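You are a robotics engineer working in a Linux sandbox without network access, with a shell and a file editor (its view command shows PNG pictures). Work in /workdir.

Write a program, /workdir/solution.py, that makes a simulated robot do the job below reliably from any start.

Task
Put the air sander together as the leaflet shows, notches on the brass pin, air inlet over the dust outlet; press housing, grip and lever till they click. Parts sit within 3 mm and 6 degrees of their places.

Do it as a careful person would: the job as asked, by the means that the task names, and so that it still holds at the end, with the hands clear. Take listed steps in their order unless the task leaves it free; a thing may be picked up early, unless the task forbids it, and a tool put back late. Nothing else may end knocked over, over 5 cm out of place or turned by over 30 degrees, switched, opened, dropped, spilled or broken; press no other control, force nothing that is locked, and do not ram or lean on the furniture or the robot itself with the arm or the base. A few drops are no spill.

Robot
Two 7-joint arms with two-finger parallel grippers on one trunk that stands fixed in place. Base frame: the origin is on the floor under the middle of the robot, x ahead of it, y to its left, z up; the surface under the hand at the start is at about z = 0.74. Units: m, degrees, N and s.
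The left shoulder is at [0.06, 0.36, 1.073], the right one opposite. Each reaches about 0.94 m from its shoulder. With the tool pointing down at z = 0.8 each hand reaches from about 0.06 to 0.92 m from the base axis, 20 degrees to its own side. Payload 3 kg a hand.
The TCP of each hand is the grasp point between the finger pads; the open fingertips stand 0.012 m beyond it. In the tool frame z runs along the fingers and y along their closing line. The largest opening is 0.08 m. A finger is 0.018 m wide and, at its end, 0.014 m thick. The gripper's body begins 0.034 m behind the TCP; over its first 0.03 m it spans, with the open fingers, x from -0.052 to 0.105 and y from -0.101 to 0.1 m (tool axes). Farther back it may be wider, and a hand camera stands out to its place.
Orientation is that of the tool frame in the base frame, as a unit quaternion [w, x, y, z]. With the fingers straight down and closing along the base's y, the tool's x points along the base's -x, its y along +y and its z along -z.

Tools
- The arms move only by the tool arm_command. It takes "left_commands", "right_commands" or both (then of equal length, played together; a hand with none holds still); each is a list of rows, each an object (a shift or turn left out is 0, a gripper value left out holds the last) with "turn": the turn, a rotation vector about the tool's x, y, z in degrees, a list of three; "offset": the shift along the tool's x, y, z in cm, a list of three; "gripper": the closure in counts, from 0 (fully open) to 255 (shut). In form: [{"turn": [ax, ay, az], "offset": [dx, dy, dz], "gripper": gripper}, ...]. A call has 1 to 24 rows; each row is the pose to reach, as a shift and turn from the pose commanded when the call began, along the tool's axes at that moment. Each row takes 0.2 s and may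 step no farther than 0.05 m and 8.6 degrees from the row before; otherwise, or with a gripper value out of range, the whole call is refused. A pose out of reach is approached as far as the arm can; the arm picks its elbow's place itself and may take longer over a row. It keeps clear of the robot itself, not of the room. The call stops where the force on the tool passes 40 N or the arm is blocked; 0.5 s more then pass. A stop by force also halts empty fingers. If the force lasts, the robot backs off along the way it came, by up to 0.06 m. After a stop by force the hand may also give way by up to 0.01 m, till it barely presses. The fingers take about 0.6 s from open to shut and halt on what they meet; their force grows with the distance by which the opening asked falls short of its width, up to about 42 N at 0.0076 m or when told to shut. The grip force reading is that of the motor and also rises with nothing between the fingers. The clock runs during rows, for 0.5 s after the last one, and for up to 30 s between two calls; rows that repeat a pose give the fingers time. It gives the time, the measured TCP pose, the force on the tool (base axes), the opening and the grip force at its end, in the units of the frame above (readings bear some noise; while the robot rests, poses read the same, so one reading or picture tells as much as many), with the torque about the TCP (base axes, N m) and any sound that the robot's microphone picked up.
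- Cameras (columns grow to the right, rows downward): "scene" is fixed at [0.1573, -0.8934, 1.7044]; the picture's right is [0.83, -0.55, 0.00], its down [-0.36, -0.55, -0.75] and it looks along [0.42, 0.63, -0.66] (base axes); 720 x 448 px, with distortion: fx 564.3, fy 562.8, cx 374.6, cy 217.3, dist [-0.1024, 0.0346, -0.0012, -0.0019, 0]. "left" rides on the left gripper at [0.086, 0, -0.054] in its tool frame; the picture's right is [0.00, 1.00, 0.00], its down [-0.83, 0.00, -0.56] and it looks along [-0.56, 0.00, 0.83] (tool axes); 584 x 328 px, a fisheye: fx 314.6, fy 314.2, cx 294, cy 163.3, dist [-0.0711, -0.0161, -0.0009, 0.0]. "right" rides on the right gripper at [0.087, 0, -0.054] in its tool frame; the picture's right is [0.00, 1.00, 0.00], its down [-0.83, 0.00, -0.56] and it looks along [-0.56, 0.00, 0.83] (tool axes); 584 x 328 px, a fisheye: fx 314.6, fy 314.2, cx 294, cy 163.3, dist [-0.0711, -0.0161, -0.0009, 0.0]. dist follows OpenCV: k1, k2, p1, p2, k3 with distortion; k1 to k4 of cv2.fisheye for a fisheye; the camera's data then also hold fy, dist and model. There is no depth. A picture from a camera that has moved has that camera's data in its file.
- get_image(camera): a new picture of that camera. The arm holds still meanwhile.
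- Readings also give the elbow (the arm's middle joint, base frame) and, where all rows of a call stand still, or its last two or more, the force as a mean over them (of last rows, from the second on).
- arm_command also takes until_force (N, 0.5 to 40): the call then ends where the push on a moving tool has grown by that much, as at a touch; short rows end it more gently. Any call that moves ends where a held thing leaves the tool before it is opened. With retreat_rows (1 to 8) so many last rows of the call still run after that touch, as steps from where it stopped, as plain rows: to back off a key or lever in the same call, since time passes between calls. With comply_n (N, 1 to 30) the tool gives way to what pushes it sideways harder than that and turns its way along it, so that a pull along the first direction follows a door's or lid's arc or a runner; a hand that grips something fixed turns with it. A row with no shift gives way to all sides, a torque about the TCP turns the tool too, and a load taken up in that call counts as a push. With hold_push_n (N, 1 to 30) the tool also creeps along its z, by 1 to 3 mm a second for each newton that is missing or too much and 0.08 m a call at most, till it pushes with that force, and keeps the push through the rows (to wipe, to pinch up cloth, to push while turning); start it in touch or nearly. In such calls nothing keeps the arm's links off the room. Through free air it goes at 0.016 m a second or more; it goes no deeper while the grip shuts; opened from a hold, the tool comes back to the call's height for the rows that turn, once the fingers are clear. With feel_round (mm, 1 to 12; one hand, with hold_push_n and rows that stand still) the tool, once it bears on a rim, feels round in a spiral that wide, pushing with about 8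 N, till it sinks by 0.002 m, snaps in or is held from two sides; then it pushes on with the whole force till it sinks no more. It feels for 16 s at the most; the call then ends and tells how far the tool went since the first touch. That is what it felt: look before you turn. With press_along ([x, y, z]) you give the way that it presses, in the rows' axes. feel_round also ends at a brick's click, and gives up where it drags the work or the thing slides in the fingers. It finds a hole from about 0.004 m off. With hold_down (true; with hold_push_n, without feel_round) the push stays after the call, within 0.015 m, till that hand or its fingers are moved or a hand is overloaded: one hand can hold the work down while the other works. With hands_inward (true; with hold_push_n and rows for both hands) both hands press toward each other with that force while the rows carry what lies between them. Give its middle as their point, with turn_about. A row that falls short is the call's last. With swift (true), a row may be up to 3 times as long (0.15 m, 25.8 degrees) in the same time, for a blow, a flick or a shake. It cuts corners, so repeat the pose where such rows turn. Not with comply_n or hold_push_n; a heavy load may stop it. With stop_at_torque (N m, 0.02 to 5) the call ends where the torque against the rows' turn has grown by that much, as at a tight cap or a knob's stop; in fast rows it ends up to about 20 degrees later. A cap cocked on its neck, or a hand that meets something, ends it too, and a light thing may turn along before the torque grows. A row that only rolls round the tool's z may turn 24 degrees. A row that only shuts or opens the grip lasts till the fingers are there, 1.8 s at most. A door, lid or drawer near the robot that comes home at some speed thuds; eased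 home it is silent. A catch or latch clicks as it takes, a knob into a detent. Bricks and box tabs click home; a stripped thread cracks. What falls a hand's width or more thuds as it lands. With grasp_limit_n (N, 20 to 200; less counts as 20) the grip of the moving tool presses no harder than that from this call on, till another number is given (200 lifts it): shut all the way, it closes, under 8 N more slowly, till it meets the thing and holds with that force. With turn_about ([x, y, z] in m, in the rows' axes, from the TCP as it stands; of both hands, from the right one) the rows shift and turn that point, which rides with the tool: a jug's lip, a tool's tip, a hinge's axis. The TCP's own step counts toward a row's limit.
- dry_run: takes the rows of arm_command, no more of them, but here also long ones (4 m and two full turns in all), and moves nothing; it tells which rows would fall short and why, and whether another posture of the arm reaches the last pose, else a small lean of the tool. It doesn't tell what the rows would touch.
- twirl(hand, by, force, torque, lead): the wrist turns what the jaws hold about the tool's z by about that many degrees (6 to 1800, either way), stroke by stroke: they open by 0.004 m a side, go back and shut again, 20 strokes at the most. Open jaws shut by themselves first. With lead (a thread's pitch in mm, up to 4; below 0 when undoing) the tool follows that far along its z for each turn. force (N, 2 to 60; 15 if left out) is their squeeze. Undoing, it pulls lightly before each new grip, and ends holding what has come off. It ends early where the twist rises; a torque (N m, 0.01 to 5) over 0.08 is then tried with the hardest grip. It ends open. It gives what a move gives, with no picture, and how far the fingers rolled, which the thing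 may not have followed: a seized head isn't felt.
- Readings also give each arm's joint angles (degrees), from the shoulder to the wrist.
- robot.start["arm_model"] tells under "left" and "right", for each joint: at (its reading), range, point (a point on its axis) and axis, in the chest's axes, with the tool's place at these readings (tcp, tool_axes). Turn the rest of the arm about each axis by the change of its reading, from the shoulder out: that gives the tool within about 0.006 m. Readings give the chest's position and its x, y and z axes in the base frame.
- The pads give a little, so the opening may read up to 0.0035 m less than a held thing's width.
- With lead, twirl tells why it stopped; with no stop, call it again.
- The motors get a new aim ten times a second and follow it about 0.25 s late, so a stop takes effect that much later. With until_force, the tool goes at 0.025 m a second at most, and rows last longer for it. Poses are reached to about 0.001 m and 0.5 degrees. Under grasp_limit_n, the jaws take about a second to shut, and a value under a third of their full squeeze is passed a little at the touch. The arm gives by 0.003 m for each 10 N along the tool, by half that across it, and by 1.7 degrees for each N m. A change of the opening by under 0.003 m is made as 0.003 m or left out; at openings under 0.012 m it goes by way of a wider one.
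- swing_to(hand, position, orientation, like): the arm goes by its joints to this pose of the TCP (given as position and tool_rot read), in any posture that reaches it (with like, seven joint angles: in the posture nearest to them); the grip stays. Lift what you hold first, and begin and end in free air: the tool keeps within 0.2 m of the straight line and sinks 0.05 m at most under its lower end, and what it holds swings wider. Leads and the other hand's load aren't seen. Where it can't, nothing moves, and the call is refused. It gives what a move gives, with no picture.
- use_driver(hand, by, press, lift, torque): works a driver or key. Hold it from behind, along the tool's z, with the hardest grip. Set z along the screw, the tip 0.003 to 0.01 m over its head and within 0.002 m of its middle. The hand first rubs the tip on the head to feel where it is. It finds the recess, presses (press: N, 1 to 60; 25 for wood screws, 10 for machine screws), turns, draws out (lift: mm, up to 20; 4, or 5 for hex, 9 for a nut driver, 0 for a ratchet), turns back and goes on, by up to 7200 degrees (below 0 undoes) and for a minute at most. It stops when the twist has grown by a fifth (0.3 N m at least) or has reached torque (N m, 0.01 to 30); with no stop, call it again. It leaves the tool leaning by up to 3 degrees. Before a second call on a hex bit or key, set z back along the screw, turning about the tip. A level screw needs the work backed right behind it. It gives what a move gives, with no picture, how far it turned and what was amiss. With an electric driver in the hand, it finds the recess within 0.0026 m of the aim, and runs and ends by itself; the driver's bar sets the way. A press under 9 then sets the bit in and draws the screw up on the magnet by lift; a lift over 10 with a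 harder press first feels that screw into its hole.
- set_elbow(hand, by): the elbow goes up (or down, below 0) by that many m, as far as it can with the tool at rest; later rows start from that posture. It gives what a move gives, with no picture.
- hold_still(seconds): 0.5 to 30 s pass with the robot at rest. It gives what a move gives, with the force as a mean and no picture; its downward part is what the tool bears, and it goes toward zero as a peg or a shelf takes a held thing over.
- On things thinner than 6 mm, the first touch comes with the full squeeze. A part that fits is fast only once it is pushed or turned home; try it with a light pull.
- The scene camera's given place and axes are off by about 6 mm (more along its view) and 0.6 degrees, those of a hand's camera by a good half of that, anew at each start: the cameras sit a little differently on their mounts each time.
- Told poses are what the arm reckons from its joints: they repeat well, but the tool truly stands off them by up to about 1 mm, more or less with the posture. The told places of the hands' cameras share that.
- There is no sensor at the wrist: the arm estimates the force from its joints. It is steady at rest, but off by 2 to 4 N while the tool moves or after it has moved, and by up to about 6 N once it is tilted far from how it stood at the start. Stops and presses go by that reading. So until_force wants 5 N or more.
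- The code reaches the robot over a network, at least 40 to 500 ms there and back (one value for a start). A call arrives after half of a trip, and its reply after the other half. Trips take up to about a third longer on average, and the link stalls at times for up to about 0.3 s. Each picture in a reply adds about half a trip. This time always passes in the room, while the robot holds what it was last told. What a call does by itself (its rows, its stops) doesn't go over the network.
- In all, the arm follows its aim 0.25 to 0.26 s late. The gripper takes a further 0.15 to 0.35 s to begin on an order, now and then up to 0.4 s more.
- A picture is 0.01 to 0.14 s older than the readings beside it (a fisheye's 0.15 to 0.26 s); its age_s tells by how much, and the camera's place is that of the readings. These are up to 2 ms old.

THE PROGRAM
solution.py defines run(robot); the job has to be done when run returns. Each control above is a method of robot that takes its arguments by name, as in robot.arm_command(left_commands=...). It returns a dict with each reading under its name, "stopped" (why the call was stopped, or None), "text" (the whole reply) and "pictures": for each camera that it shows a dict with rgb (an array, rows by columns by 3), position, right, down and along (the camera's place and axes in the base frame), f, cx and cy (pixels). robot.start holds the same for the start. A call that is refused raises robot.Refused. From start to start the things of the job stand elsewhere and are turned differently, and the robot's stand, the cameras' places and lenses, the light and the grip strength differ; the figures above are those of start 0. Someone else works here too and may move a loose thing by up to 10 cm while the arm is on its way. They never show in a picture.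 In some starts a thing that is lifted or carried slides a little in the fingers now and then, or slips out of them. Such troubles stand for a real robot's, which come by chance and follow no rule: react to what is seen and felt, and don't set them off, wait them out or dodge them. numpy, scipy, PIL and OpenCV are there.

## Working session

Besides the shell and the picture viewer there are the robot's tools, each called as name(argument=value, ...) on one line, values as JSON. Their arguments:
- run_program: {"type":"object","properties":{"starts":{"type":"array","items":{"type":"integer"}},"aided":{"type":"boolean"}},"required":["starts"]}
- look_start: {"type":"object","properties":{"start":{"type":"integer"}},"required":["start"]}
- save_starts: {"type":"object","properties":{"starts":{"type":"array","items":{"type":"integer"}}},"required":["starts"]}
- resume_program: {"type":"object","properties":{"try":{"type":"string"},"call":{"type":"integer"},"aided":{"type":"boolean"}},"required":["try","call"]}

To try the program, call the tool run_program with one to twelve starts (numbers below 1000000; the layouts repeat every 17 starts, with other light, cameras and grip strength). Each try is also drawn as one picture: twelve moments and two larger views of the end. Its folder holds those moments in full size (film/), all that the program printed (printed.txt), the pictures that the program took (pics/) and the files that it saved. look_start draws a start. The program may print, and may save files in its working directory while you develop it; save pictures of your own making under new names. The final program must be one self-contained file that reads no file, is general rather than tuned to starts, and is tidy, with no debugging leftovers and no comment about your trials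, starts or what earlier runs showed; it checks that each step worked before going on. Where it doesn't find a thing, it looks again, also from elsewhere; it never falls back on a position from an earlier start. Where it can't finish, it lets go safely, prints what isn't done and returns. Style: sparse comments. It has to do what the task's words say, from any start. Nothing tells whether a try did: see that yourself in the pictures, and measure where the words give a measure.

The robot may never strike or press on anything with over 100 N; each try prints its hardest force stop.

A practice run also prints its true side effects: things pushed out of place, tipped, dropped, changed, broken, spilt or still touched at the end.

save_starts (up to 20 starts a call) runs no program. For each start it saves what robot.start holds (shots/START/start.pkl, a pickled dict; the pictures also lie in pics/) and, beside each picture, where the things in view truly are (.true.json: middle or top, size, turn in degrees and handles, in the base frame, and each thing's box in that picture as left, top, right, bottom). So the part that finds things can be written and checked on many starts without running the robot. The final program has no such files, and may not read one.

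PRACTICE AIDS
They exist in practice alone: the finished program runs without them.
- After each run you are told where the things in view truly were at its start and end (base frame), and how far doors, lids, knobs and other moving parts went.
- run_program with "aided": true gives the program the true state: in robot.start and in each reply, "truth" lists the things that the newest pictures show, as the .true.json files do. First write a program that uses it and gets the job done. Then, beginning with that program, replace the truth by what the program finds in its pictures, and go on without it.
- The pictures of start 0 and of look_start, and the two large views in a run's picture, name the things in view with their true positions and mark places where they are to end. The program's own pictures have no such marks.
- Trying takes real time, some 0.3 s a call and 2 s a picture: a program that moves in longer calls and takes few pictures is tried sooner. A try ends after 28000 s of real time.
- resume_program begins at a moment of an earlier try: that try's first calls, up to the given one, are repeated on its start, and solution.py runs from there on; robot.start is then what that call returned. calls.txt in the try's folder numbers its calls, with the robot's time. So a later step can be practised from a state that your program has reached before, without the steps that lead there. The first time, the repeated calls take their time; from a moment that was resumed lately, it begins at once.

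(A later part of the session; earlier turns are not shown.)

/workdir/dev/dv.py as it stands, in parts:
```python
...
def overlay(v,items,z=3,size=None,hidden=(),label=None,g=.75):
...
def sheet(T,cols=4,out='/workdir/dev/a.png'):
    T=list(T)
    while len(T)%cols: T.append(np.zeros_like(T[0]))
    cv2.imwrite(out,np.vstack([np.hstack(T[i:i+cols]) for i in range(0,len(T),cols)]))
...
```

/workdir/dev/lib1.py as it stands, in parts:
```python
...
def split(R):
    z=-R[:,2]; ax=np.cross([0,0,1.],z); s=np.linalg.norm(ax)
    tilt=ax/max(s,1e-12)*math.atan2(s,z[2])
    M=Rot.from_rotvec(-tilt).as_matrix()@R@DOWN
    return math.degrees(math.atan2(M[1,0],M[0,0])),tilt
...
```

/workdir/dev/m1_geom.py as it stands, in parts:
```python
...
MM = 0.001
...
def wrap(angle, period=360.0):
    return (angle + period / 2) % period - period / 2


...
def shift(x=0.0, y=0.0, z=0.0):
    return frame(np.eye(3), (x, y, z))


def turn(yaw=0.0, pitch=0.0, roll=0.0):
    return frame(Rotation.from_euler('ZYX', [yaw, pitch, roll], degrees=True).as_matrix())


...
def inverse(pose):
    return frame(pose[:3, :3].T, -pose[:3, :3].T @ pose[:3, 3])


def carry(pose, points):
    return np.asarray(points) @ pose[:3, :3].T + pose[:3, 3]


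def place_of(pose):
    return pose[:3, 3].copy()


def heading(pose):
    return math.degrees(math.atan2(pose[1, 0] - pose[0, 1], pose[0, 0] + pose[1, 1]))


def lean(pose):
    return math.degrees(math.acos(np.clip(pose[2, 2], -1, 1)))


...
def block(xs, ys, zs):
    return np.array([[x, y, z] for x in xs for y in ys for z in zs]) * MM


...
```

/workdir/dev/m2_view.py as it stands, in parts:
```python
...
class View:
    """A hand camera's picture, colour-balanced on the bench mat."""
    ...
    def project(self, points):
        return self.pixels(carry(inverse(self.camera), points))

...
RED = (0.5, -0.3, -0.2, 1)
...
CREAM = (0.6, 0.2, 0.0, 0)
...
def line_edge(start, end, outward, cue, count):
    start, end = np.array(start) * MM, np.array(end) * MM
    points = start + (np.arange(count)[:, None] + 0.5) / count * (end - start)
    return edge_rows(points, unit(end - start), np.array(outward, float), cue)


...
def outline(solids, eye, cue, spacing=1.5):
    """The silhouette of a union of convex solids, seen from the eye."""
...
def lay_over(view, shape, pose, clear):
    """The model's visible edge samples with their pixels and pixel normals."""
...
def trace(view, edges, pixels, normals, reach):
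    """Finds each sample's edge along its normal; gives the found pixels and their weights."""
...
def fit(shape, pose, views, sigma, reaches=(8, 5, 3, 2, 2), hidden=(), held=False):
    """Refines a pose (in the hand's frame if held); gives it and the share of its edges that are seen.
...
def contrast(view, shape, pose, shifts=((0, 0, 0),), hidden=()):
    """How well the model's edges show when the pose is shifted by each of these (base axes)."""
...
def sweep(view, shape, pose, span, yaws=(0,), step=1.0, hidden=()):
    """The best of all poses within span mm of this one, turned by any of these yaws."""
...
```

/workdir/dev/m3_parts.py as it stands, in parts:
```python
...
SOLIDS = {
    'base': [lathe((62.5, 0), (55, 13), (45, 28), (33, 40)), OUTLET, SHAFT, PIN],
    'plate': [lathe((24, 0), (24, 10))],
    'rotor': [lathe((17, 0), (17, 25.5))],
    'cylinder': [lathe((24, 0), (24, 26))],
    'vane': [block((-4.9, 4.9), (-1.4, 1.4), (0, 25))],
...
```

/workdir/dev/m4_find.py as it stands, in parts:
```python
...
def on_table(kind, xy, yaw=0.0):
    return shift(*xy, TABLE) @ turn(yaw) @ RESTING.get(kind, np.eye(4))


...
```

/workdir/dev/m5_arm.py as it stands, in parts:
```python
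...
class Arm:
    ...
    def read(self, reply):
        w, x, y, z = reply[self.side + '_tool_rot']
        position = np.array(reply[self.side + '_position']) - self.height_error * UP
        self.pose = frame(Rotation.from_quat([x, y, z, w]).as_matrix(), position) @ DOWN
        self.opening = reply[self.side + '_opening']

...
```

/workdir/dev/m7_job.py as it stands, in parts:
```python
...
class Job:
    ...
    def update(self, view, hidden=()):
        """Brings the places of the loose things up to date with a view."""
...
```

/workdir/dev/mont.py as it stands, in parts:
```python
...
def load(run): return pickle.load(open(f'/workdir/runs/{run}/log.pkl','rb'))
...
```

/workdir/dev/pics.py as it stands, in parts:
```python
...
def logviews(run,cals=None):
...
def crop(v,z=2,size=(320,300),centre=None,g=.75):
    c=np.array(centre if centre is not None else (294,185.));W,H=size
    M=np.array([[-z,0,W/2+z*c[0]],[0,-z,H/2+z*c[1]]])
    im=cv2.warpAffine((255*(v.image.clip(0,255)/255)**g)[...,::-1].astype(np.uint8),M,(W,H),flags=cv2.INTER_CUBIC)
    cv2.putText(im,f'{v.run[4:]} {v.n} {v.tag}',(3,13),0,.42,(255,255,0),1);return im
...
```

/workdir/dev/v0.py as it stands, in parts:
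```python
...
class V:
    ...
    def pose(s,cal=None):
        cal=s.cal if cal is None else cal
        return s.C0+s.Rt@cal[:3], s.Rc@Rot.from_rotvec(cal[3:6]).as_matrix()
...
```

View /workdir/start0/pics/000_scene.png

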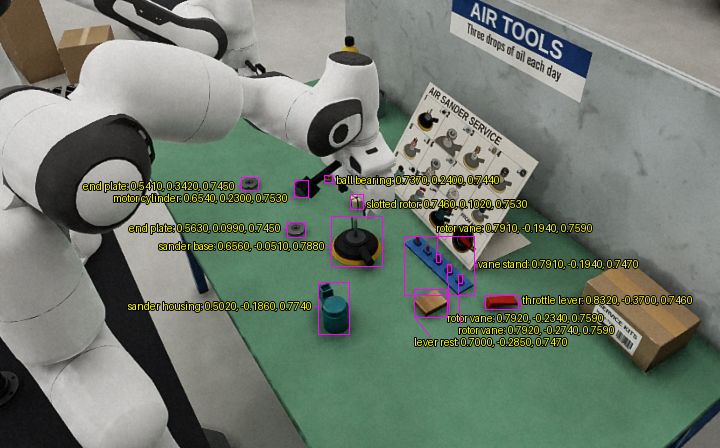

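```bash
cd /workdir/runs; ls 015_start2; cat 015_start2/printed.txt | head -30; cat 015_start2/trace.txt | cut -c1-170 | sed -n 1,400p | grep -v "^ *[0-9]* *fit" | head -150
```

```text
calls.txt
film
film.png
log.pkl
pics
printed.txt
solution.py
trace.txt
calls 565 clock 783.2 troubles []
   0 > work 
   0  > prepare 
   0   > survey 
  28   = survey  -> <6>
  28   > map_bench <6>
  28   > calibrate left
  55   > calibrate right
  88   > map_bench <6>
  88  > assemble lower end plate
  88   > inspect plate None
  94    > update view94
  94        settle bearing -> ([513.38 13.25 740.00 | 0.0 0.0 0.0] 0.12)
  94       settle plate -> ([376.47 228.27 740.00 | -153.1 0.0 0.0] 1.00)
  94       notch view94 -> ([376.47 228.27 740.00 | -153.1 0.0 0.0] 0.32)
  94   = inspect  -> plate[376.47 228.27 740.00 | -153.1 0.0 0.0]
  94   = best_grip  -> Grip(left [0.00 0.00 15.50 | 10.0 0.0 0.0] 0)
  94   > pick plate[376.47 228.27 740.00 | -153.1 0.0 0.0] Grip(left [0.00 0.00 15.50 | 10.0 0.0 0.0] 0)
 104       settle plate -> ([376.03 228.99 740.00 | -152.1 0.0 0.0] 0.97)
 108    = lower 2.50 -> 0.24
 112    > check_hold left view112
 112   > insert left lower end plate 0
 112    > aim_point left lower end plate 0
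 119     > check_hold left view119
 119     > locate_base view119 (arr)
 119     = locate_base  -> True
 119    = aim_point  -> [503.32 -146.85 780.00 | -135.2 0.0 0.0]
 124    = lower 1.50 13 -> -0.12
 125    > let_go left
 127   > check_seat left lower end plate
 128    > locate_base view128
 128    = locate_base  -> True
 128  > assemble rotor
 128   > inspect rotor None
 133    > update view133
 133        settle vane -> ([703.92 -225.30 746.30 | 88.1 0.0 0.0] 1.00)
 133       settle rotor -> ([591.16 -13.59 740.00 | 19.9 0.0 0.0] 1.00)
 133   = inspect  -> rotor[591.16 -13.59 740.00 | 19.9 0.0 0.0]
 133   = best_grip  -> Grip(left [0.00 0.00 24.00 | -100.0 0.0 0.0] 144)
 133   > pick rotor[591.16 -13.59 740.00 | 19.9 0.0 0.0] Grip(left [0.00 0.00 24.00 | -100.0 0.0 0.0] 144)
 137       settle rotor -> ([591.47 -13.52 740.00 | 19.8 0.0 0.0] 1.00)
 140    = lower 2.50 -> -0.46
 144    > check_hold left view144
 144   > insert left rotor 144
 144    > aim_point left rotor 144
 150     > check_hold left view150
 150     > locate_base view150 (arr)
 150     = locate_base  -> True
 150    = aim_point  -> [502.81 -146.94 790.00 | 8.7 0.0 0.0]
 155    = lower 1.50 13 -> 1.16
 156    > let_go left
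 158   > check_seat left rotor
 159    > locate_base view159
 159    = locate_base  -> True
 159  > assemble cylinder
 159   > inspect cylinder None
 164    > update view164
 164       settle cylinder -> ([391.56 49.96 740.00 | -110.4 0.0 0.0] 0.97)
 164       notch view164 -> ([391.56 49.96 740.00 | -110.4 0.0 0.0] 1.53)
 164   = inspect  -> cylinder[391.56 49.96 740.00 | -110.4 0.0 0.0]
 164   = best_grip  -> Grip(left [0.00 0.00 24.00 | 0.0 0.0 0.0] 0)
 164   > pick cylinder[391.56 49.96 740.00 | -110.4 0.0 0.0] Grip(left [0.00 0.00 24.00 | 0.0 0.0 0.0] 0)
 168       settle cylinder -> ([391.70 50.48 740.00 | -110.0 0.0 0.0] 0.91)
 171    = lower 2.50 -> 0.04
 175    > check_hold left view175
 175   > insert left cylinder 0
 175    > aim_point left cylinder 0
 181     > check_hold left view181
 181     > locate_base view181 (arr)
 181     = locate_base  -> True
 181    = aim_point  -> [503.12 -146.63 790.00 | -135.2 0.0 0.0]
 187    = lower 1.50 13 -> 0.64
 188    > let_go left
 190   > check_seat left cylinder
 191    > locate_base view191
 191    = locate_base  -> True
 191  > assemble vane 1
 191   > inspect vane None
 202    > update view202
 202       settle vane -> ([696.63 -224.69 746.30 | 88.1 0.0 0.0] 0.92)
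 202   = inspect  -> vane[696.63 -224.69 746.30 | 88.1 0.0 0.0]
 202   = best_grip  -> Grip(right [-3.00 5.06 30.51 | 0.0 0.0 -11.0] 180)
 202   > pick vane[696.63 -224.69 746.30 | 88.1 0.0 0.0] Grip(right [-3.00 5.06 30.51 | 0.0 0.0 -11.0] 180)
 206       settle vane -> ([700.22 -226.15 746.30 | 88.1 0.0 0.0] 1.00)
 209    = lower 2.50 -> -0.14
 213    > check_hold right view213
 213   > insert right vane 1 180
 213    > aim_point right vane 1 180
 219     > check_hold right view219
 219     > locate_base view219 (arr)
 219     = locate_base  -> True
 219     > refit rotor view219 (arr)
 219     = refit  -> [0.46 0.09 50.00 | -0.1 0.0 0.0]
 219    = aim_point  -> [494.02 -156.45 790.00 | 45.0 0.0 0.0]
 224       ! stopped in row 6 (right hand): the force on the tool changed by as much as was asked; the commanded pose now lies on the row's line, as far along as the tool
 224    = lower 1.00 7 -> 15.04
 229       ! stopped in row 7 (right hand): the force on the tool changed by as much as was asked; the commanded pose now lies on the row's line, as far along as the tool
 229    = lower 1.00 7 -> 14.64
 234    = lower 1.00 7 -> 0.24
 235    > let_go right
 237   > check_seat right vane 1
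 238    > locate_base view238
 238    = locate_base  -> True
 238  > assemble vane 2
 238   > inspect vane None
 243    > update view243
 243       settle vane -> ([698.95 -264.62 746.30 | 88.1 0.0 0.0] 1.00)
 243   = inspect  -> vane[698.95 -264.62 746.30 | 88.1 0.0 0.0]
 243   = best_grip  -> Grip(right [-3.00 5.06 30.51 | 0.0 0.0 -11.0] 180)
 243   > pick vane[698.95 -264.62 746.30 | 88.1 0.0 0.0] Grip(right [-3.00 5.06 30.51 | 0.0 0.0 -11.0] 180)
 247       settle vane -> ([698.41 -265.51 746.30 | 88.2 0.0 0.0] 1.00)
 250    = lower 2.50 -> 0.17
 254    > check_hold right view254
 254   > insert right vane 2 180
 254    > aim_point right vane 2 180
 260     > check_hold right view260
 260     > locate_base view260 (arr)
 260     = locate_base  -> True
 260     > refit rotor view260 (arr)
 260     = refit  -> [-0.26 0.45 50.00 | -0.3 0.0 0.0]
 260    = aim_point  -> [508.98 -158.38 790.00 | 117.0 0.0 0.0]
 264    = lower 1.00 7 -> 0.22
 265    > let_go right
 267   > check_seat right vane 2
 268    > locate_base view268
 268    = locate_base  -> True
 268  > assemble vane 3
 268   > inspect vane None
 273    > update view273
 273       settle vane -> ([700.74 -304.87 746.30 | 88.1 0.0 0.0] 1.00)
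 273   = inspect  -> vane[700.74 -304.87 746.30 | 88.1 0.0 0.0]
 273   = best_grip  -> Grip(right [-3.00 6.41 30.21 | 0.0 0.0 -14.0] 180)
 273   > pick vane[700.74 -304.87 746.30 | 88.1 0.0 0.0] Grip(right [-3.00 6.41 30.21 | 0.0 0.0 -14.0] 180)
 277       settle vane -> ([700.00 -305.10 746.30 | 88.1 0.0 0.0] 0.72)
 284    = lower 2.50 -> 0.04
 288    > check_hold right view288
 288   > insert right vane 3 180
 288    > aim_point right vane 3 180
 294     > check_hold right view294
 294     > locate_base view294 (arr)
 294     = locate_base  -> True
 294     > refit rotor view294 (arr)
 294     = refit  -> [-0.27 0.18 50.00 | -0.1 0.0 0.0]
 294    = aim_point  -> [492.49 -141.51 790.00 | -27.0 0.0 0.0]
 301    = lower 1.00 7 -> 0.16
 302    > let_go right
 304   > check_seat right vane 3
 305    > locate_base view305
 305    = locate_base  -> True
 305  > assemble vane 4
 305   > inspect vane None
```

```bash
cd /workdir/dev; cat > v1.py <<'E'
from pics import *
import glob
out=[]
for run in sorted(glob.glob('/workdir/runs/01[35]_start*')):
    run=run.split('/')[-1]
    V=logviews(run)
    tr=open(f'/workdir/runs/{run}/trace.txt').read().split('\n')
    ns=[int(t.split()[0]) for i,t in enumerate(tr) if 'settle vane' in t and i and '> pick vane' in tr[i-1]]
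    ins=[int(t.split()[0]) for i,t in enumerate(tr) if '= inspect  -> vane' in t]
    print(run,ns,ins)
    for n in ns: 
        v=V[n];v.what='pick';out.append(v)
    for n in ins:
        if n in V: v=V[n];v.what='insp';out.append(v)
pickle.dump([v.__dict__ for v in out],open('vanes.pkl','wb'))
print(len(out))
print(out[0].truth)
E
python3 v1.py; ls -la vanes.pkl
```

```text
013_start0 [190, 217, 243, 276] [186, 213, 239, 272]
013_start1 [] []
013_start2 [] []
013_start3 [189, 222, 256, 285, 317] [185, 218, 252, 281, 313]
015_start1 [201, 237, 268, 313, 346] [197, 233, 264, 301, 342]
015_start10 [216] [205]
015_start11 [197, 237, 245, 277, 311, 346] [193, 225, 241, 273, 307, 342]
015_start12 [207, 239, 274, 305, 339] [203, 235, 270, 301, 335]
015_start13 [207, 215, 257, 289, 322, 330, 361] [195, 211, 253, 285, 318, 326, 357]
015_start2 [206, 247, 277, 314, 344] [202, 243, 273, 310, 340]
015_start3 [383, 420, 457, 507, 539] [379, 416, 453, 503, 535]
015_start4 [194, 229, 261, 269, 307, 315, 323, 331] [190, 225, 257, 265, 296, 311, 319, 327]
015_start6 [237, 274, 304, 312, 320, 357, 597] [195, 233, 270, 300, 308, 316, 353, 593]
015_start7 [216, 246, 254, 286, 318, 326, 363, 371, 379, 387] [212, 242, 250, 282, 314, 322, 359, 367, 375, 383]
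015_start8 [211, 219, 250, 258, 289, 319, 327, 359] [199, 215, 246, 254, 285, 315, 323, 355]
015_start9 [211, 243, 275, 307, 339] [207, 239, 271, 303, 335]
163
[{'name': 'sander base', 'centre': [0.656, -0.051, 0.788], 'size': [0.148, 0.125, 0.097], 'yaw': -99.0, 'tilt': 0, 'foot_top_z': [0.74, 0.837]}, {'name': 'end plate', 'centre': [0.563, 0.099, 0.745], 'size': [0.048, 0.048, 0.01], 'yaw': -100.0, 'tilt': 0, 'foot_top_z': [0.74, 0.75]}, {'name': 'end plate', 'centre': [0.658, -0.04, 0.785], 'size': [0.048, 0.048, 0.01], 'yaw': -99.0, 'tilt': 0, 'foot_top_z': [0.78, 0.79]}, {'name': 'motor cylinder', 'centre': [0.657, -0.039, 0.803], 'size': [0.048, 0.048, 0.026], 'yaw': -99.0, 'tilt': 0, 'foot_top_z': [0.79, 0.816]}, {'name': 'slotted rotor', 'centre': [0.657, -0.04, 0.803], 'size': [0.034, 0.034, 0.026], 'yaw': -27.0, 'tilt': 0, 'foot_top_z': [0.79, 0.816]}, {'name': 'rotor vane', 'centre': [0.789, -0.114, 0.759], 'size': [0.01, 0.003, 0.025], 'yaw': -89.0, 'tilt': 0, 'foot_top_z': [0.746, 0.771]}, {'name': 'rotor vane', 'centre': [0.79, -0.154, 0.759], 'size': [0.01, 0.003, 0.025], 'yaw': -89.0, 'tilt': 0, 'foot_top_z': [0.746, 0.771]}, {'name': 'rotor vane', 'centre': [0.791, -0.194, 0.759], 'size': [0.01, 0.003, 0.025], 'yaw': -89.0, 'tilt': 0, 'foot_top_z': [0.746, 0.771]}, {'name': 'rotor vane', 'centre': [0.792, -0.234, 0.759], 'size': [0.01, 0.003, 0.025], 'yaw': -89.0, 'tilt': 0, 'foot_top_z': [0.746, 0.771]}, {'name': 'rotor vane', 'centre': [0.792, -0.274, 0.759], 'size': [0.01, 0.003, 0.025], 'yaw': -89.0, 'tilt': 0, 'foot_top_z': [0.746, 0.771]}, {'name': 'ball bearing', 'centre': [0.737, 0.24, 0.744], 'size': [0.024, 0.024, 0.009], 'yaw': 42.0, 'tilt': 0, 'foot_top_z': [0.74, 0.749]}, {'name': 'sander housing', 'centre': [0.502, -0.186, 0.774], 'size':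 [0.115, 0.058, 0.068], 'yaw': 83.0, 'tilt': 0, 'foot_top_z': [0.74, 0.808]}, {'name': 'palm grip', 'centre': [0.802, 0.321, 0.749], 'size': [0.059, 0.059, 0.018], 'yaw': 60.0, 'tilt': 0, 'foot_top_z': [0.74, 0.758]}, {'name': 'throttle lever', 'centre': [0.832, -0.37, 0.746], 'size': [0.07, 0.026, 0.023], 'yaw': 162.0, 'tilt': 14, 'foot_top_z': [0.726, 0.766]}, {'name': 'vane stand', 'centre': [0.791, -0.194, 0.747], 'size': [0.203, 0.048, 0.015], 'yaw': -89.0, 'tilt': 0, 'foot_top_z': [0.74, 0.755]}, {'name': 'leaflet', 'centre': [0.947, -0.052, 0.873], 'size': [0.42, 0.193, 0.265], 'yaw': -94.0, 'tilt': 0, 'foot_top_z': [0.74, 1.005]}]
-rw-r--r-- 1 agent agent 500164227 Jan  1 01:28 vanes.pkl
```

```bash
cd /workdir/dev; cat > v2.py <<'E'
from pics import *
D=pickle.load(open('vanes.pkl','rb'))
for d in D: d.pop('image');d.pop('clear')
pickle.dump(D,open('vanes.pkl','wb'))
E
python3 v2.py; ls -la vanes.pkl; cat > vl.py <<'E'
from pics import *
def vane_views(what=None):
    for d in pickle.load(open('/workdir/dev/vanes.pkl','rb')):
        if what and d['what']!=what: continue
        v=View(d['lens'],place_of(d['hand']),d['opening'],d['mounting']);v.__dict__.update(d);yield v
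def target(v):
    vs=[t for t in v.truth if t['name']=='rotor vane']
    p=place_of(v.hand@shift(z=-.07)) if v.what=='pick' else place_of(v.hand)+v.hand[:3,0]*.04
    return min(vs,key=lambda t:np.linalg.norm((np.array(t['centre'])-p)[:2]))
E
cat > v3.py <<'E'
from vl import *
T=[]
for i,v in enumerate(vane_views('pick')):
    if i%2 or i>62: continue
    t=target(v);c=v.project(np.array(t['centre']))
    im=crop(v,4,(200,260),c);cv2.putText(im,f"t{t['tilt']} l{lean(v.hand):.0f}",(3,30),0,.45,(255,255,255),1);T.append(im)
sheet(T,8)
E
python3 v3.py
```

```text
-rw-r--r-- 1 agent agent 94249425 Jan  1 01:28 vanes.pkl
```

View /workdir/dev/a.png

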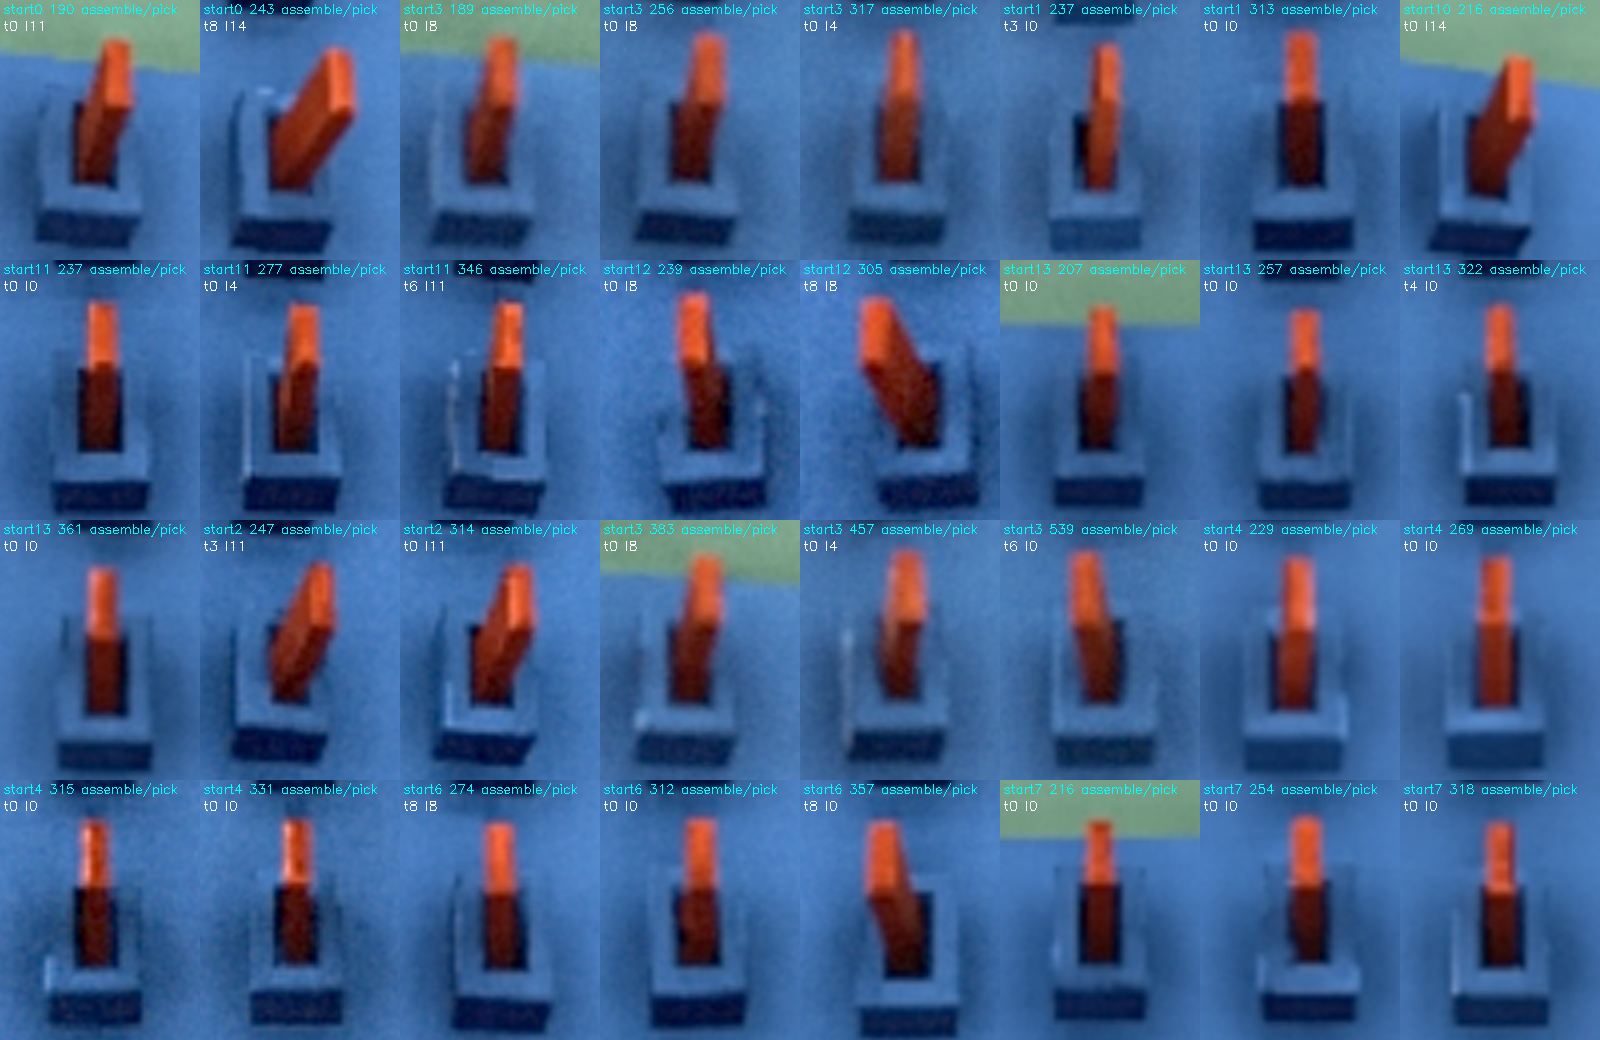

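```bash
cd /workdir/dev; cat > v4.py <<'E'
from vl import *
def vane_edges(eye):
    edges = outline(SOLIDS['vane'], eye, RED, spacing=1.0)
    end = math.copysign(4.9, eye[0])
    if abs(eye[0]) > abs(eye[1]):
        edges = np.vstack([edges, line_edge((end, -1.2, 25), (end, 1.2, 25), (end / 4.9, 0, 0), CREAM, 3)])
    return np.repeat(edges, 1 + 3 * (np.abs(edges[:, 4]) > 0.9), axis=0)
def standing(eye):
    e=vane_edges(eye);return e[e[:,2]>9*MM]
def settle_vane(pose,view,span):
    top=shift(z=25*MM)
    guesses=[sweep(view,standing,pose@top@turn(0,0,r)@inverse(top),span,step=0.75) for r in (-10,-5,0,5,10)]
    g=max(guesses,key=lambda g:contrast(view,standing,g)[0])
    return fit(standing,g,[view],(2,2,0,4,0,2),(3,2,2))
T=[];E=[]
for i,v in enumerate(vane_views(sys.argv[1])):
    t=target(v);c=np.array(t['centre'])
    if t['tilt']>30: continue
    st=[s for s in v.truth if s['name']=='vane stand']
    yaw=st[0]['yaw'] if st else t['yaw']
    rng=np.random.default_rng(i)
    g=on_table('vane',c[:2]+rng.uniform(-2.5,2.5,2)*MM,yaw+rng.uniform(-2,2))
    p,s=settle_vane(g,v,6)
    ref=shift(*c)@turn(yaw if abs(wrap(yaw-heading(v.hand)))<90 else yaw+180)
    e=carry(inverse(ref),carry(p,[0,0,.0125]))*1e3
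    E.append([e[0],e[1],lean(p)-t['tilt'],s,wrap(heading(p)-yaw)])
    if s<.85 or abs(e[0])>1.3 or abs(e[1])>1.3: print(v.run,v.n,np.round(E[-1],2),t['tilt']);T.append(overlay(v,[(standing,p)],4,(200,260),label=f'{v.run} {v.n}'))
E=np.array(E);print(len(E),E.mean(0),E.std(0),E.min(0),E.max(0))
if T: sheet(T[:24],8)
E
time python3 v4.py pick
```

```text
013_start0 276 [-1.31 -1.01  2.23  0.88  1.27] 8
013_start3 317 [ 0.67  0.15  0.48  0.8  -0.13] 0
015_start1 201 [-1.08 -0.18  0.24  0.77 -0.2 ] 0
015_start1 237 [-0.19 -0.28  0.1   0.82  0.89] 3
015_start1 268 [-1.43  0.54  2.9   0.8   0.64] 0
015_start1 313 [ 0.15 -0.57  3.26  0.64 -1.57] 0
015_start1 346 [ 0.12 -0.12  0.43  0.79  2.03] 0
015_start10 216 [-2.5   0.9   0.16  0.74  0.47] 0
015_start11 237 [-0.98  0.1   0.9   0.55 -0.66] 0
015_start11 245 [-1.   -0.12  0.72  0.79  0.71] 0
015_start11 277 [-1.2   0.55  0.13  0.68 -0.32] 0
015_start11 346 [-0.99  0.07 -1.03  0.77 -0.88] 6
015_start12 305 [ 0.54 -0.3  -2.31  0.8   0.12] 8
015_start12 339 [-0.54  0.15 -0.35  0.77 -1.62] 6
015_start13 257 [-0.5  -0.61  0.35  0.8   1.46] 0
015_start13 289 [-1.16 -0.23  0.27  0.85  0.73] 0
015_start13 330 [-1.13 -0.29  0.4   0.7   0.05] 4
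015_start13 361 [-1.4  -0.15  0.38  1.   -1.55] 0
015_start2 314 [-0.51  0.44  0.32  0.82  1.25] 0
015_start2 344 [-0.82 -0.35  2.92  0.73 -2.41] 7
015_start3 507 [ 1.3   1.1   0.14  0.85 -0.5 ] 0
015_start4 261 [-0.48  0.44  0.41  0.83  0.09] 0
015_start4 307 [-0.39  0.73  0.08  0.64 -0.27] 0
015_start4 315 [-0.36  0.54  0.46  0.64  0.18] 0
015_start4 323 [-0.64  0.5   0.11  0.55 -0.33] 0
015_start4 331 [-0.11  0.51  0.39  0.79  0.7 ] 0
015_start6 274 [-1.5  -0.31  1.98  0.8  -0.6 ] 8
015_start6 304 [-0.69 -0.    0.2   0.83  0.  ] 0
015_start6 312 [-0.65  0.15  0.29  0.8  -0.71] 0
015_start6 320 [-1.1   0.2   0.22  0.82 -0.07] 0
015_start6 357 [-0.89  0.13  0.84  0.83  1.43] 8
015_start7 216 [ 0.06  0.14  0.25  0.73 -1.73] 0
015_start7 246 [ 0.16 -0.78  0.76  0.76 -2.24] 0
015_start7 286 [ 0.76 -0.43  0.12  0.65  0.09] 0
015_start7 318 [-0.56  0.07  0.66  0.76  1.69] 0
015_start7 363 [ 0.57 -0.5   0.7   0.74 -2.02] 0
015_start7 371 [ 0.22 -0.53  0.69  0.74 -0.88] 0
015_start7 379 [ 0.17 -0.46  0.25  0.74 -2.02] 0
015_start7 387 [ 0.51 -0.42  0.06  0.59  0.08] 0
015_start8 211 [0.45 0.31 0.57 0.74 1.51] 0
015_start8 219 [0.78 0.44 0.34 0.66 1.33] 0
015_start8 250 [ 0.39 -0.37  2.81  0.71 -0.73] 0
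015_start8 289 [ 0.89  0.2   0.56  0.77 -1.46] 0
015_start8 319 [ 0.33 -0.38  0.3   0.74 -1.47] 0
015_start8 327 [ 0.47 -0.62  0.31  0.73  1.29] 0
015_start9 275 [-0.43  1.46  3.25  0.77 -0.35] 0
015_start9 307 [-0.44  0.81  0.42  0.83  1.16] 0
015_start9 339 [-0.94  0.08  1.56  0.85 -1.24] 8
80 [-0.35  0.11  0.48  0.83 -0.18] [0.67 0.52 0.98 0.11 1.1 ] [-2.5  -1.01 -2.31  0.55 -2.41] [1.3  1.46 3.26 1.   2.03]
real	0m2.886s
user	0m2.829s
sys	0m0.180s
```

View /workdir/dev/a.png

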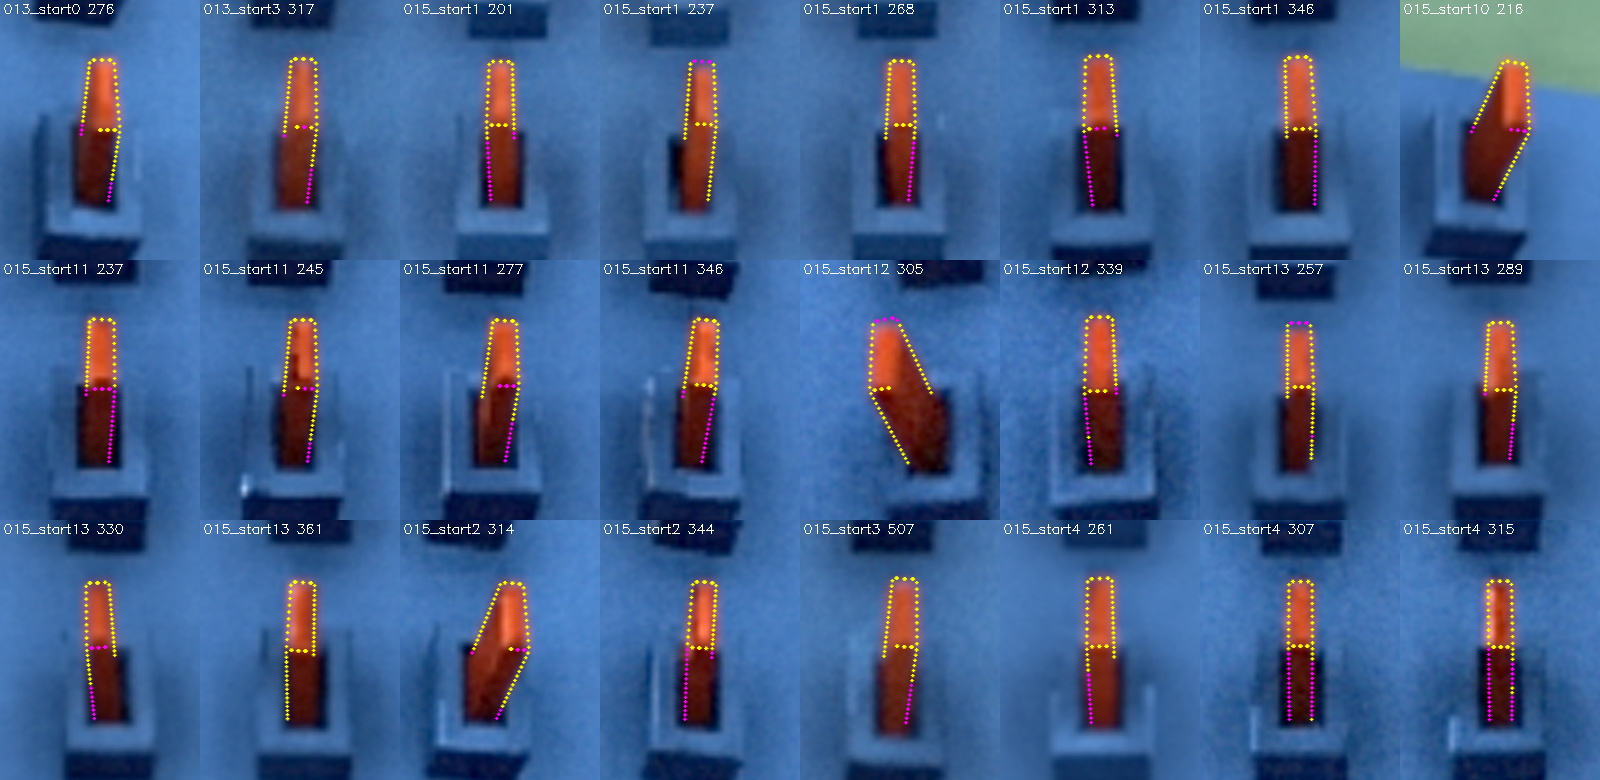

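```bash
cd /workdir/dev; cat > v5.py <<'E'
from vl import *
L=float(sys.argv[2])
def vane_edges(eye):
    edges = outline([block((-L, L), (-1.4, 1.4), (0, 25))], eye, RED, spacing=1.0)
    end = math.copysign(L, eye[0])
    if abs(eye[0]) > abs(eye[1]):
        edges = np.vstack([edges, line_edge((end, -1.2, 25), (end, 1.2, 25), (end / L, 0, 0), CREAM, 3)])
    return np.repeat(edges, 1 + 2 * (np.abs(edges[:, 4]) > 0.9), axis=0)
def standing(eye,low=9):
    e=vane_edges(eye);return e[e[:,2]>low*MM]
def topp(eye): return standing(eye,19)
def settle_vane(pose,view,span):
    top=shift(z=25*MM)
    g=sweep(view,topp,pose,span,step=0.75)
    g,_=fit(topp,g,[view],(2,2,0,0,0,2),(3,2))
    g=max((g@top@turn(0,0,r)@inverse(top) for r in range(-12,13,2)),key=lambda g:contrast(view,standing,g)[0])
    return fit(topp,g,[view],(2,2,0,0,0,2),(2,2))
T=[];E=[];R=[]
for i,v in enumerate(vane_views(sys.argv[1])):
    t=target(v);c=np.array(t['centre'])
    if t['tilt']>30: continue
    st=[s for s in v.truth if s['name']=='vane stand']
    yaw=st[0]['yaw'] if st else t['yaw']
    rng=np.random.default_rng(i)
    g=on_table('vane',c[:2]+rng.uniform(-2.5,2.5,2)*MM,yaw+rng.uniform(-2,2))
    p,s=settle_vane(g,v,6)
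    ref=shift(*c)@turn(yaw if abs(wrap(yaw-heading(v.hand)))<90 else yaw+180)
    e=carry(inverse(ref),carry(p,[0,0,.0125]))*1e3
    E.append([e[0],e[1],lean(p)-t['tilt'],s,wrap(heading(p)-yaw)])
    ed,px,n=lay_over(v,topp,p,v.clear);f,w=trace(v,ed,px,n,2);r=((f-px)*n).sum(1);sh=np.abs(ed[:,4])>.9
    R.append([r[sh&(ed[:,12]>0)].mean(),r[sh&(ed[:,12]==0)].mean() if (sh&(ed[:,12]==0)).any() else 0,r[~sh].mean()])
    if s<.8 or abs(e[0])>1.5 or abs(e[1])>1.5 or abs(E[-1][2])>4: print(v.run,v.n,np.round(E[-1],2),t['tilt']);T.append(overlay(v,[(standing,p)],4,(200,260),label=f'{v.run} {v.n}'))
E=np.array(E);print(len(E),E.mean(0),E.std(0),E.min(0),E.max(0),np.nanmean(R,0),np.nanstd(R,0))
if T: sheet(T[:24],8)
E
python3 v5.py pick 4.9; python3 v5.py pick 4.6;  python3 v5.py insp 4.7
```

```text
015_start1 237 [-0.06 -0.01  1.    0.78  0.5 ] 3
015_start1 313 [ 0.19 -0.38  2.    0.72 -1.54] 0
015_start10 216 [-2.53  0.93  0.    0.78  0.18] 0
015_start11 237 [-0.99 -0.15  0.    0.62 -0.6 ] 0
015_start11 277 [-1.2   0.6   0.    0.78 -0.34] 0
015_start12 305 [ 0.53 -0.33 -2.    0.75  0.66] 8
015_start13 257 [-0.48 -0.52  0.    0.78  1.34] 0
015_start4 323 [-0.64  0.53  0.    0.74 -0.25] 0
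015_start7 286 [ 0.79 -0.41  0.    0.75  0.24] 0
015_start7 371 [ 0.23 -0.44  0.    0.78 -0.28] 0
015_start7 387 [ 0.52 -0.44  0.    0.78  0.11] 0
015_start9 275 [-0.46  0.91  0.    0.78 -0.21] 0
80 [-0.33  0.11  0.24  0.91 -0.12] [0.68 0.55 0.84 0.09 0.96] [-2.53 -1.18 -2.    0.62 -1.98] [1.32 1.46 2.   1.   1.78] [-0.3  -0.46  0.17] [0.39 0.56 0.29]
015_start10 216 [-2.18  0.85  0.    1.    0.68] 0
015_start11 245 [-0.63  0.03  0.    0.77  0.37] 0
015_start6 274 [-1.71 -0.05  0.    0.9   0.43] 8
015_start7 318 [-0.6   0.01  0.    0.79  1.05] 0
015_start7 371 [ 0.18 -0.44  0.    0.77 -0.3 ] 0
015_start7 379 [ 0.11 -0.6   0.    0.77 -1.49] 0
015_start7 387 [ 0.5  -0.44  0.    0.79  0.11] 0
015_start9 275 [-0.12  0.94  0.    0.77 -0.34] 0
80 [-0.34  0.1   0.14  0.95 -0.09] [0.67 0.53 0.74 0.07 0.96] [-2.18 -1.18 -2.    0.77 -1.94] [1.2  1.46 2.   1.   1.83] [0.2  0.04 0.22] [0.39 0.43 0.28]
013_start0 239 [ 0.68  1.98 -4.    1.    1.19] 8
013_start3 185 [-0.89 -0.69  6.    1.    1.96] 0
013_start3 218 [-0.74 -0.28  6.    1.    0.03] 0
013_start3 252 [-1.   -0.31  6.    1.   -0.65] 0
013_start3 281 [-0.94  0.74 10.    1.    1.1 ] 0
013_start3 313 [-0.75  0.35  6.    1.   -0.63] 0
015_start1 197 [-0.87 -1.35  4.    1.    0.43] 0
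015_start1 301 [-1.77 -0.73  4.    1.   -1.03] 0
015_start10 205 [-1.   -1.7   0.    1.    0.71] 0
015_start11 273 [-0.2  -2.02  0.    1.   -1.02] 0
015_start13 195 [-1.35 -1.83  2.    1.   -1.79] 0
015_start13 326 [-0.43 -0.34  4.    1.    0.73] 4
015_start2 202 [ 0.27 -1.88 12.    1.    1.69] 0
015_start2 273 [ 0.17 -0.53  6.    1.    1.68] 0
015_start3 379 [-0.69 -0.96  4.    1.    0.84] 0
015_start3 503 [-1.13 -0.47  6.    1.   -1.45] 0
015_start4 190 [-0.37 -1.19 10.    1.   -1.86] 0
015_start4 225 [ 0.41  1.43  6.    1.   -0.4 ] 0
015_start4 257 [0.58 0.73 4.   1.   1.06] 0
015_start4 319 [-0.15  1.52  2.    1.   -0.54] 0
015_start6 195 [-2.37 -0.75  0.    1.   -0.8 ] 0
015_start6 233 [ 0.65 -1.58  2.    1.   -0.01] 0
015_start6 300 [ 0.33 -0.43  4.    1.   -1.66] 0
015_start6 308 [ 0.28 -0.14  4.    1.   -0.91] 0
015_start7 375 [-0.91  0.27  4.    1.   -0.1 ] 0
015_start8 215 [ 1.3  -1.38 12.    1.   -0.68] 0
015_start8 246 [-1.03 -0.22  4.    1.    0.96] 0
015_start8 254 [ 1.21 -0.24  4.    1.   -0.94] 0
015_start8 355 [-0.54  0.18  4.    1.    0.74] 8
015_start9 207 [-0.11  0.45 12.    1.   -0.85] 0
015_start9 239 [ 0.32 -0.41  5.    1.    0.01] 7
015_start9 303 [-0.45 -1.7   0.    1.   -1.81] 0
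81 [-0.42 -0.27  2.51  1.   -0.13] [0.72 0.83 3.06 0.   1.14] [-2.37 -2.02 -4.    0.97 -1.86] [ 1.3   1.98 12.    1.    1.96] [ 0.01 -0.01 -0.05] [0.13 0.05 0.07]
```

```bash
cd /workdir/dev; cat > v6.py <<'E'
from pics import *
T=[]
for run,k in (('015_start10',0),('015_start2',1),('015_start7',0),('015_start9',1)):
    V=logviews(run)
    tr=open(f'/workdir/runs/{run}/trace.txt').read().split('\n')
    n0=[int(t.split()[0]) for i,t in enumerate(tr) if 'settle vane' in t and i and '> pick vane' in tr[i-1]][k]
    ns=[n for n in V if n>n0][:5]
    T+=[crop(V[n],3,(320,300),(294,165)) for n in ns]
sheet(T,5)
E
python3 v6.py; grep -n -A40 "assemble vane 1" ../runs/015_start10/trace.txt | cut -c1-150 | grep -v "!" | head -50
```

```text
108: 200  > assemble vane 1
109- 200   > inspect vane None
110- 205    > update view205
111- 205       settle vane -> ([673.74 -27.27 746.30 | 95.5 0.0 0.0] 1.00)
112- 205   = inspect  -> vane[673.74 -27.27 746.30 | 95.5 0.0 0.0]
113- 205   = best_grip  -> Grip(right [-3.00 6.41 30.21 | 0.0 0.0 -14.0] 180)
114- 205   > pick vane[673.74 -27.27 746.30 | 95.5 0.0 0.0] Grip(right [-3.00 6.41 30.21 | 0.0 0.0 -14.0] 180)
115- 216       settle vane -> ([675.28 -31.52 746.30 | 95.5 0.0 0.0] 0.74)
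116- 220    = lower 2.50 -> 0.21
117- 222      fit vane_edges view222 d [-0.06 -0.06 0.00 | 0.0 0.0 0.0] 0.00
118- 224    > check_hold right view224
119- 224       fit <lambda> view224 d [0.00 0.00 0.00 | 0.0 0.0 0.0] 0.00
120- 224   > insert right vane 1 180
121- 224    > aim_point right vane 1 180
122- 230     > check_hold right view230
123- 230        fit <lambda> view230 d [0.00 0.00 0.00 | 0.0 0.0 0.0] 0.00
124- 230     > locate_base view230 (arr)
125- 230        fit base_edges view230 d [-0.46 0.74 0.00 | -0.2 0.0 0.0] 1.00
126- 230     = locate_base  -> True
127- 230     > refit rotor view230 (arr)
128- 230        fit rotor_edges view230 d [0.04 -0.21 0.00 | -0.2 0.0 0.0] 1.00
129- 230     = refit  -> [0.04 -0.21 50.00 | -0.2 0.0 0.0]
130- 230    = aim_point  -> [473.20 74.42 790.00 | 17.9 0.0 0.0]
132- 235    = lower 1.00 7 -> 16.48
134- 241    = lower 1.00 7 -> 16.38
136- 249    = lower 1.00 7 -> 16.48
138- 260    = lower 1.00 7 -> 16.58
140- 270    = lower 1.00 7 -> 16.38
142- 280    = lower 1.00 7 -> 16.48
144- 292    = lower 1.00 7 -> 16.28
145- 294   X insert Trouble('the vane 1 does not go in')
146- 294  X assemble Trouble('the vane 1 does not go in')
147- 294  > recover 
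148- 294  X recover RuntimeError('vane in hand')
```

View /workdir/dev/a.png

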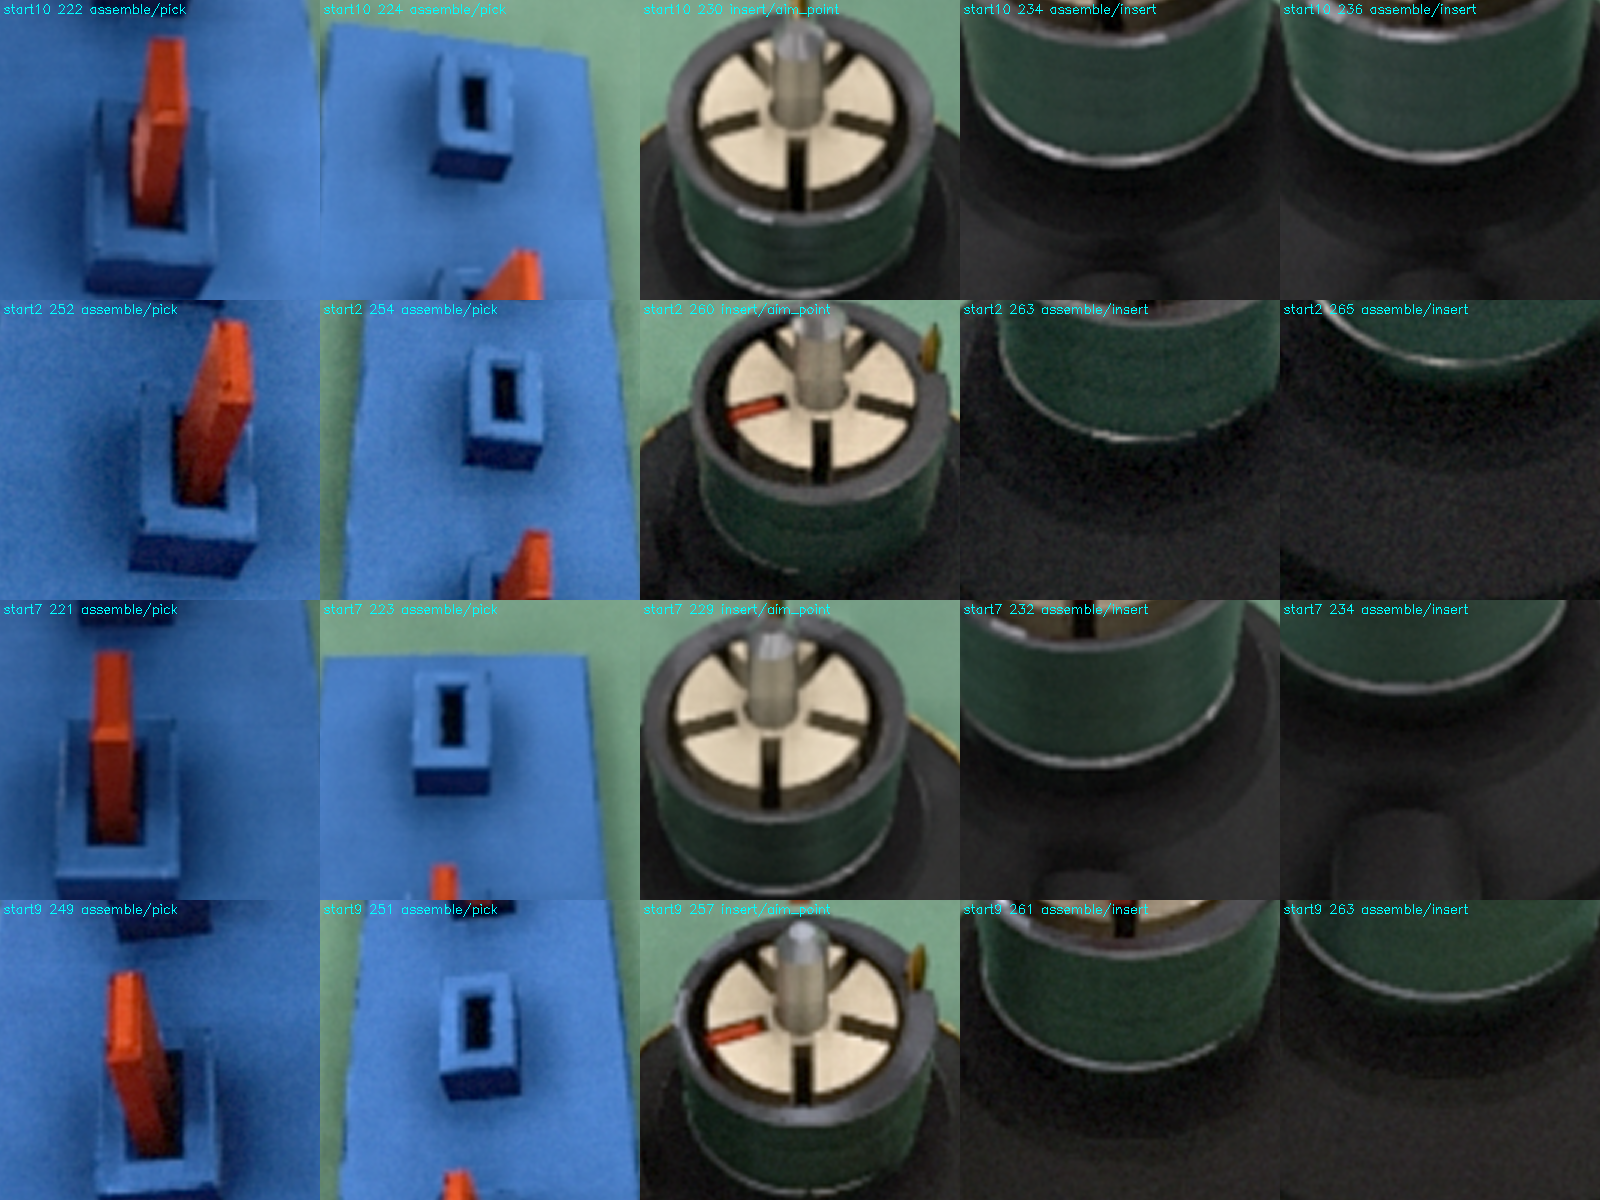

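```bash
cd /workdir/dev; sed -i 's/crop(V\[n\],3,(320,300),(294,165))/crop(V[n],3.2,(320,360),V[n].project(carry(V[n].hand,[0,0,-.02])))/' v6.py; python3 v6.py >/dev/null
```

```text
(no output)
```

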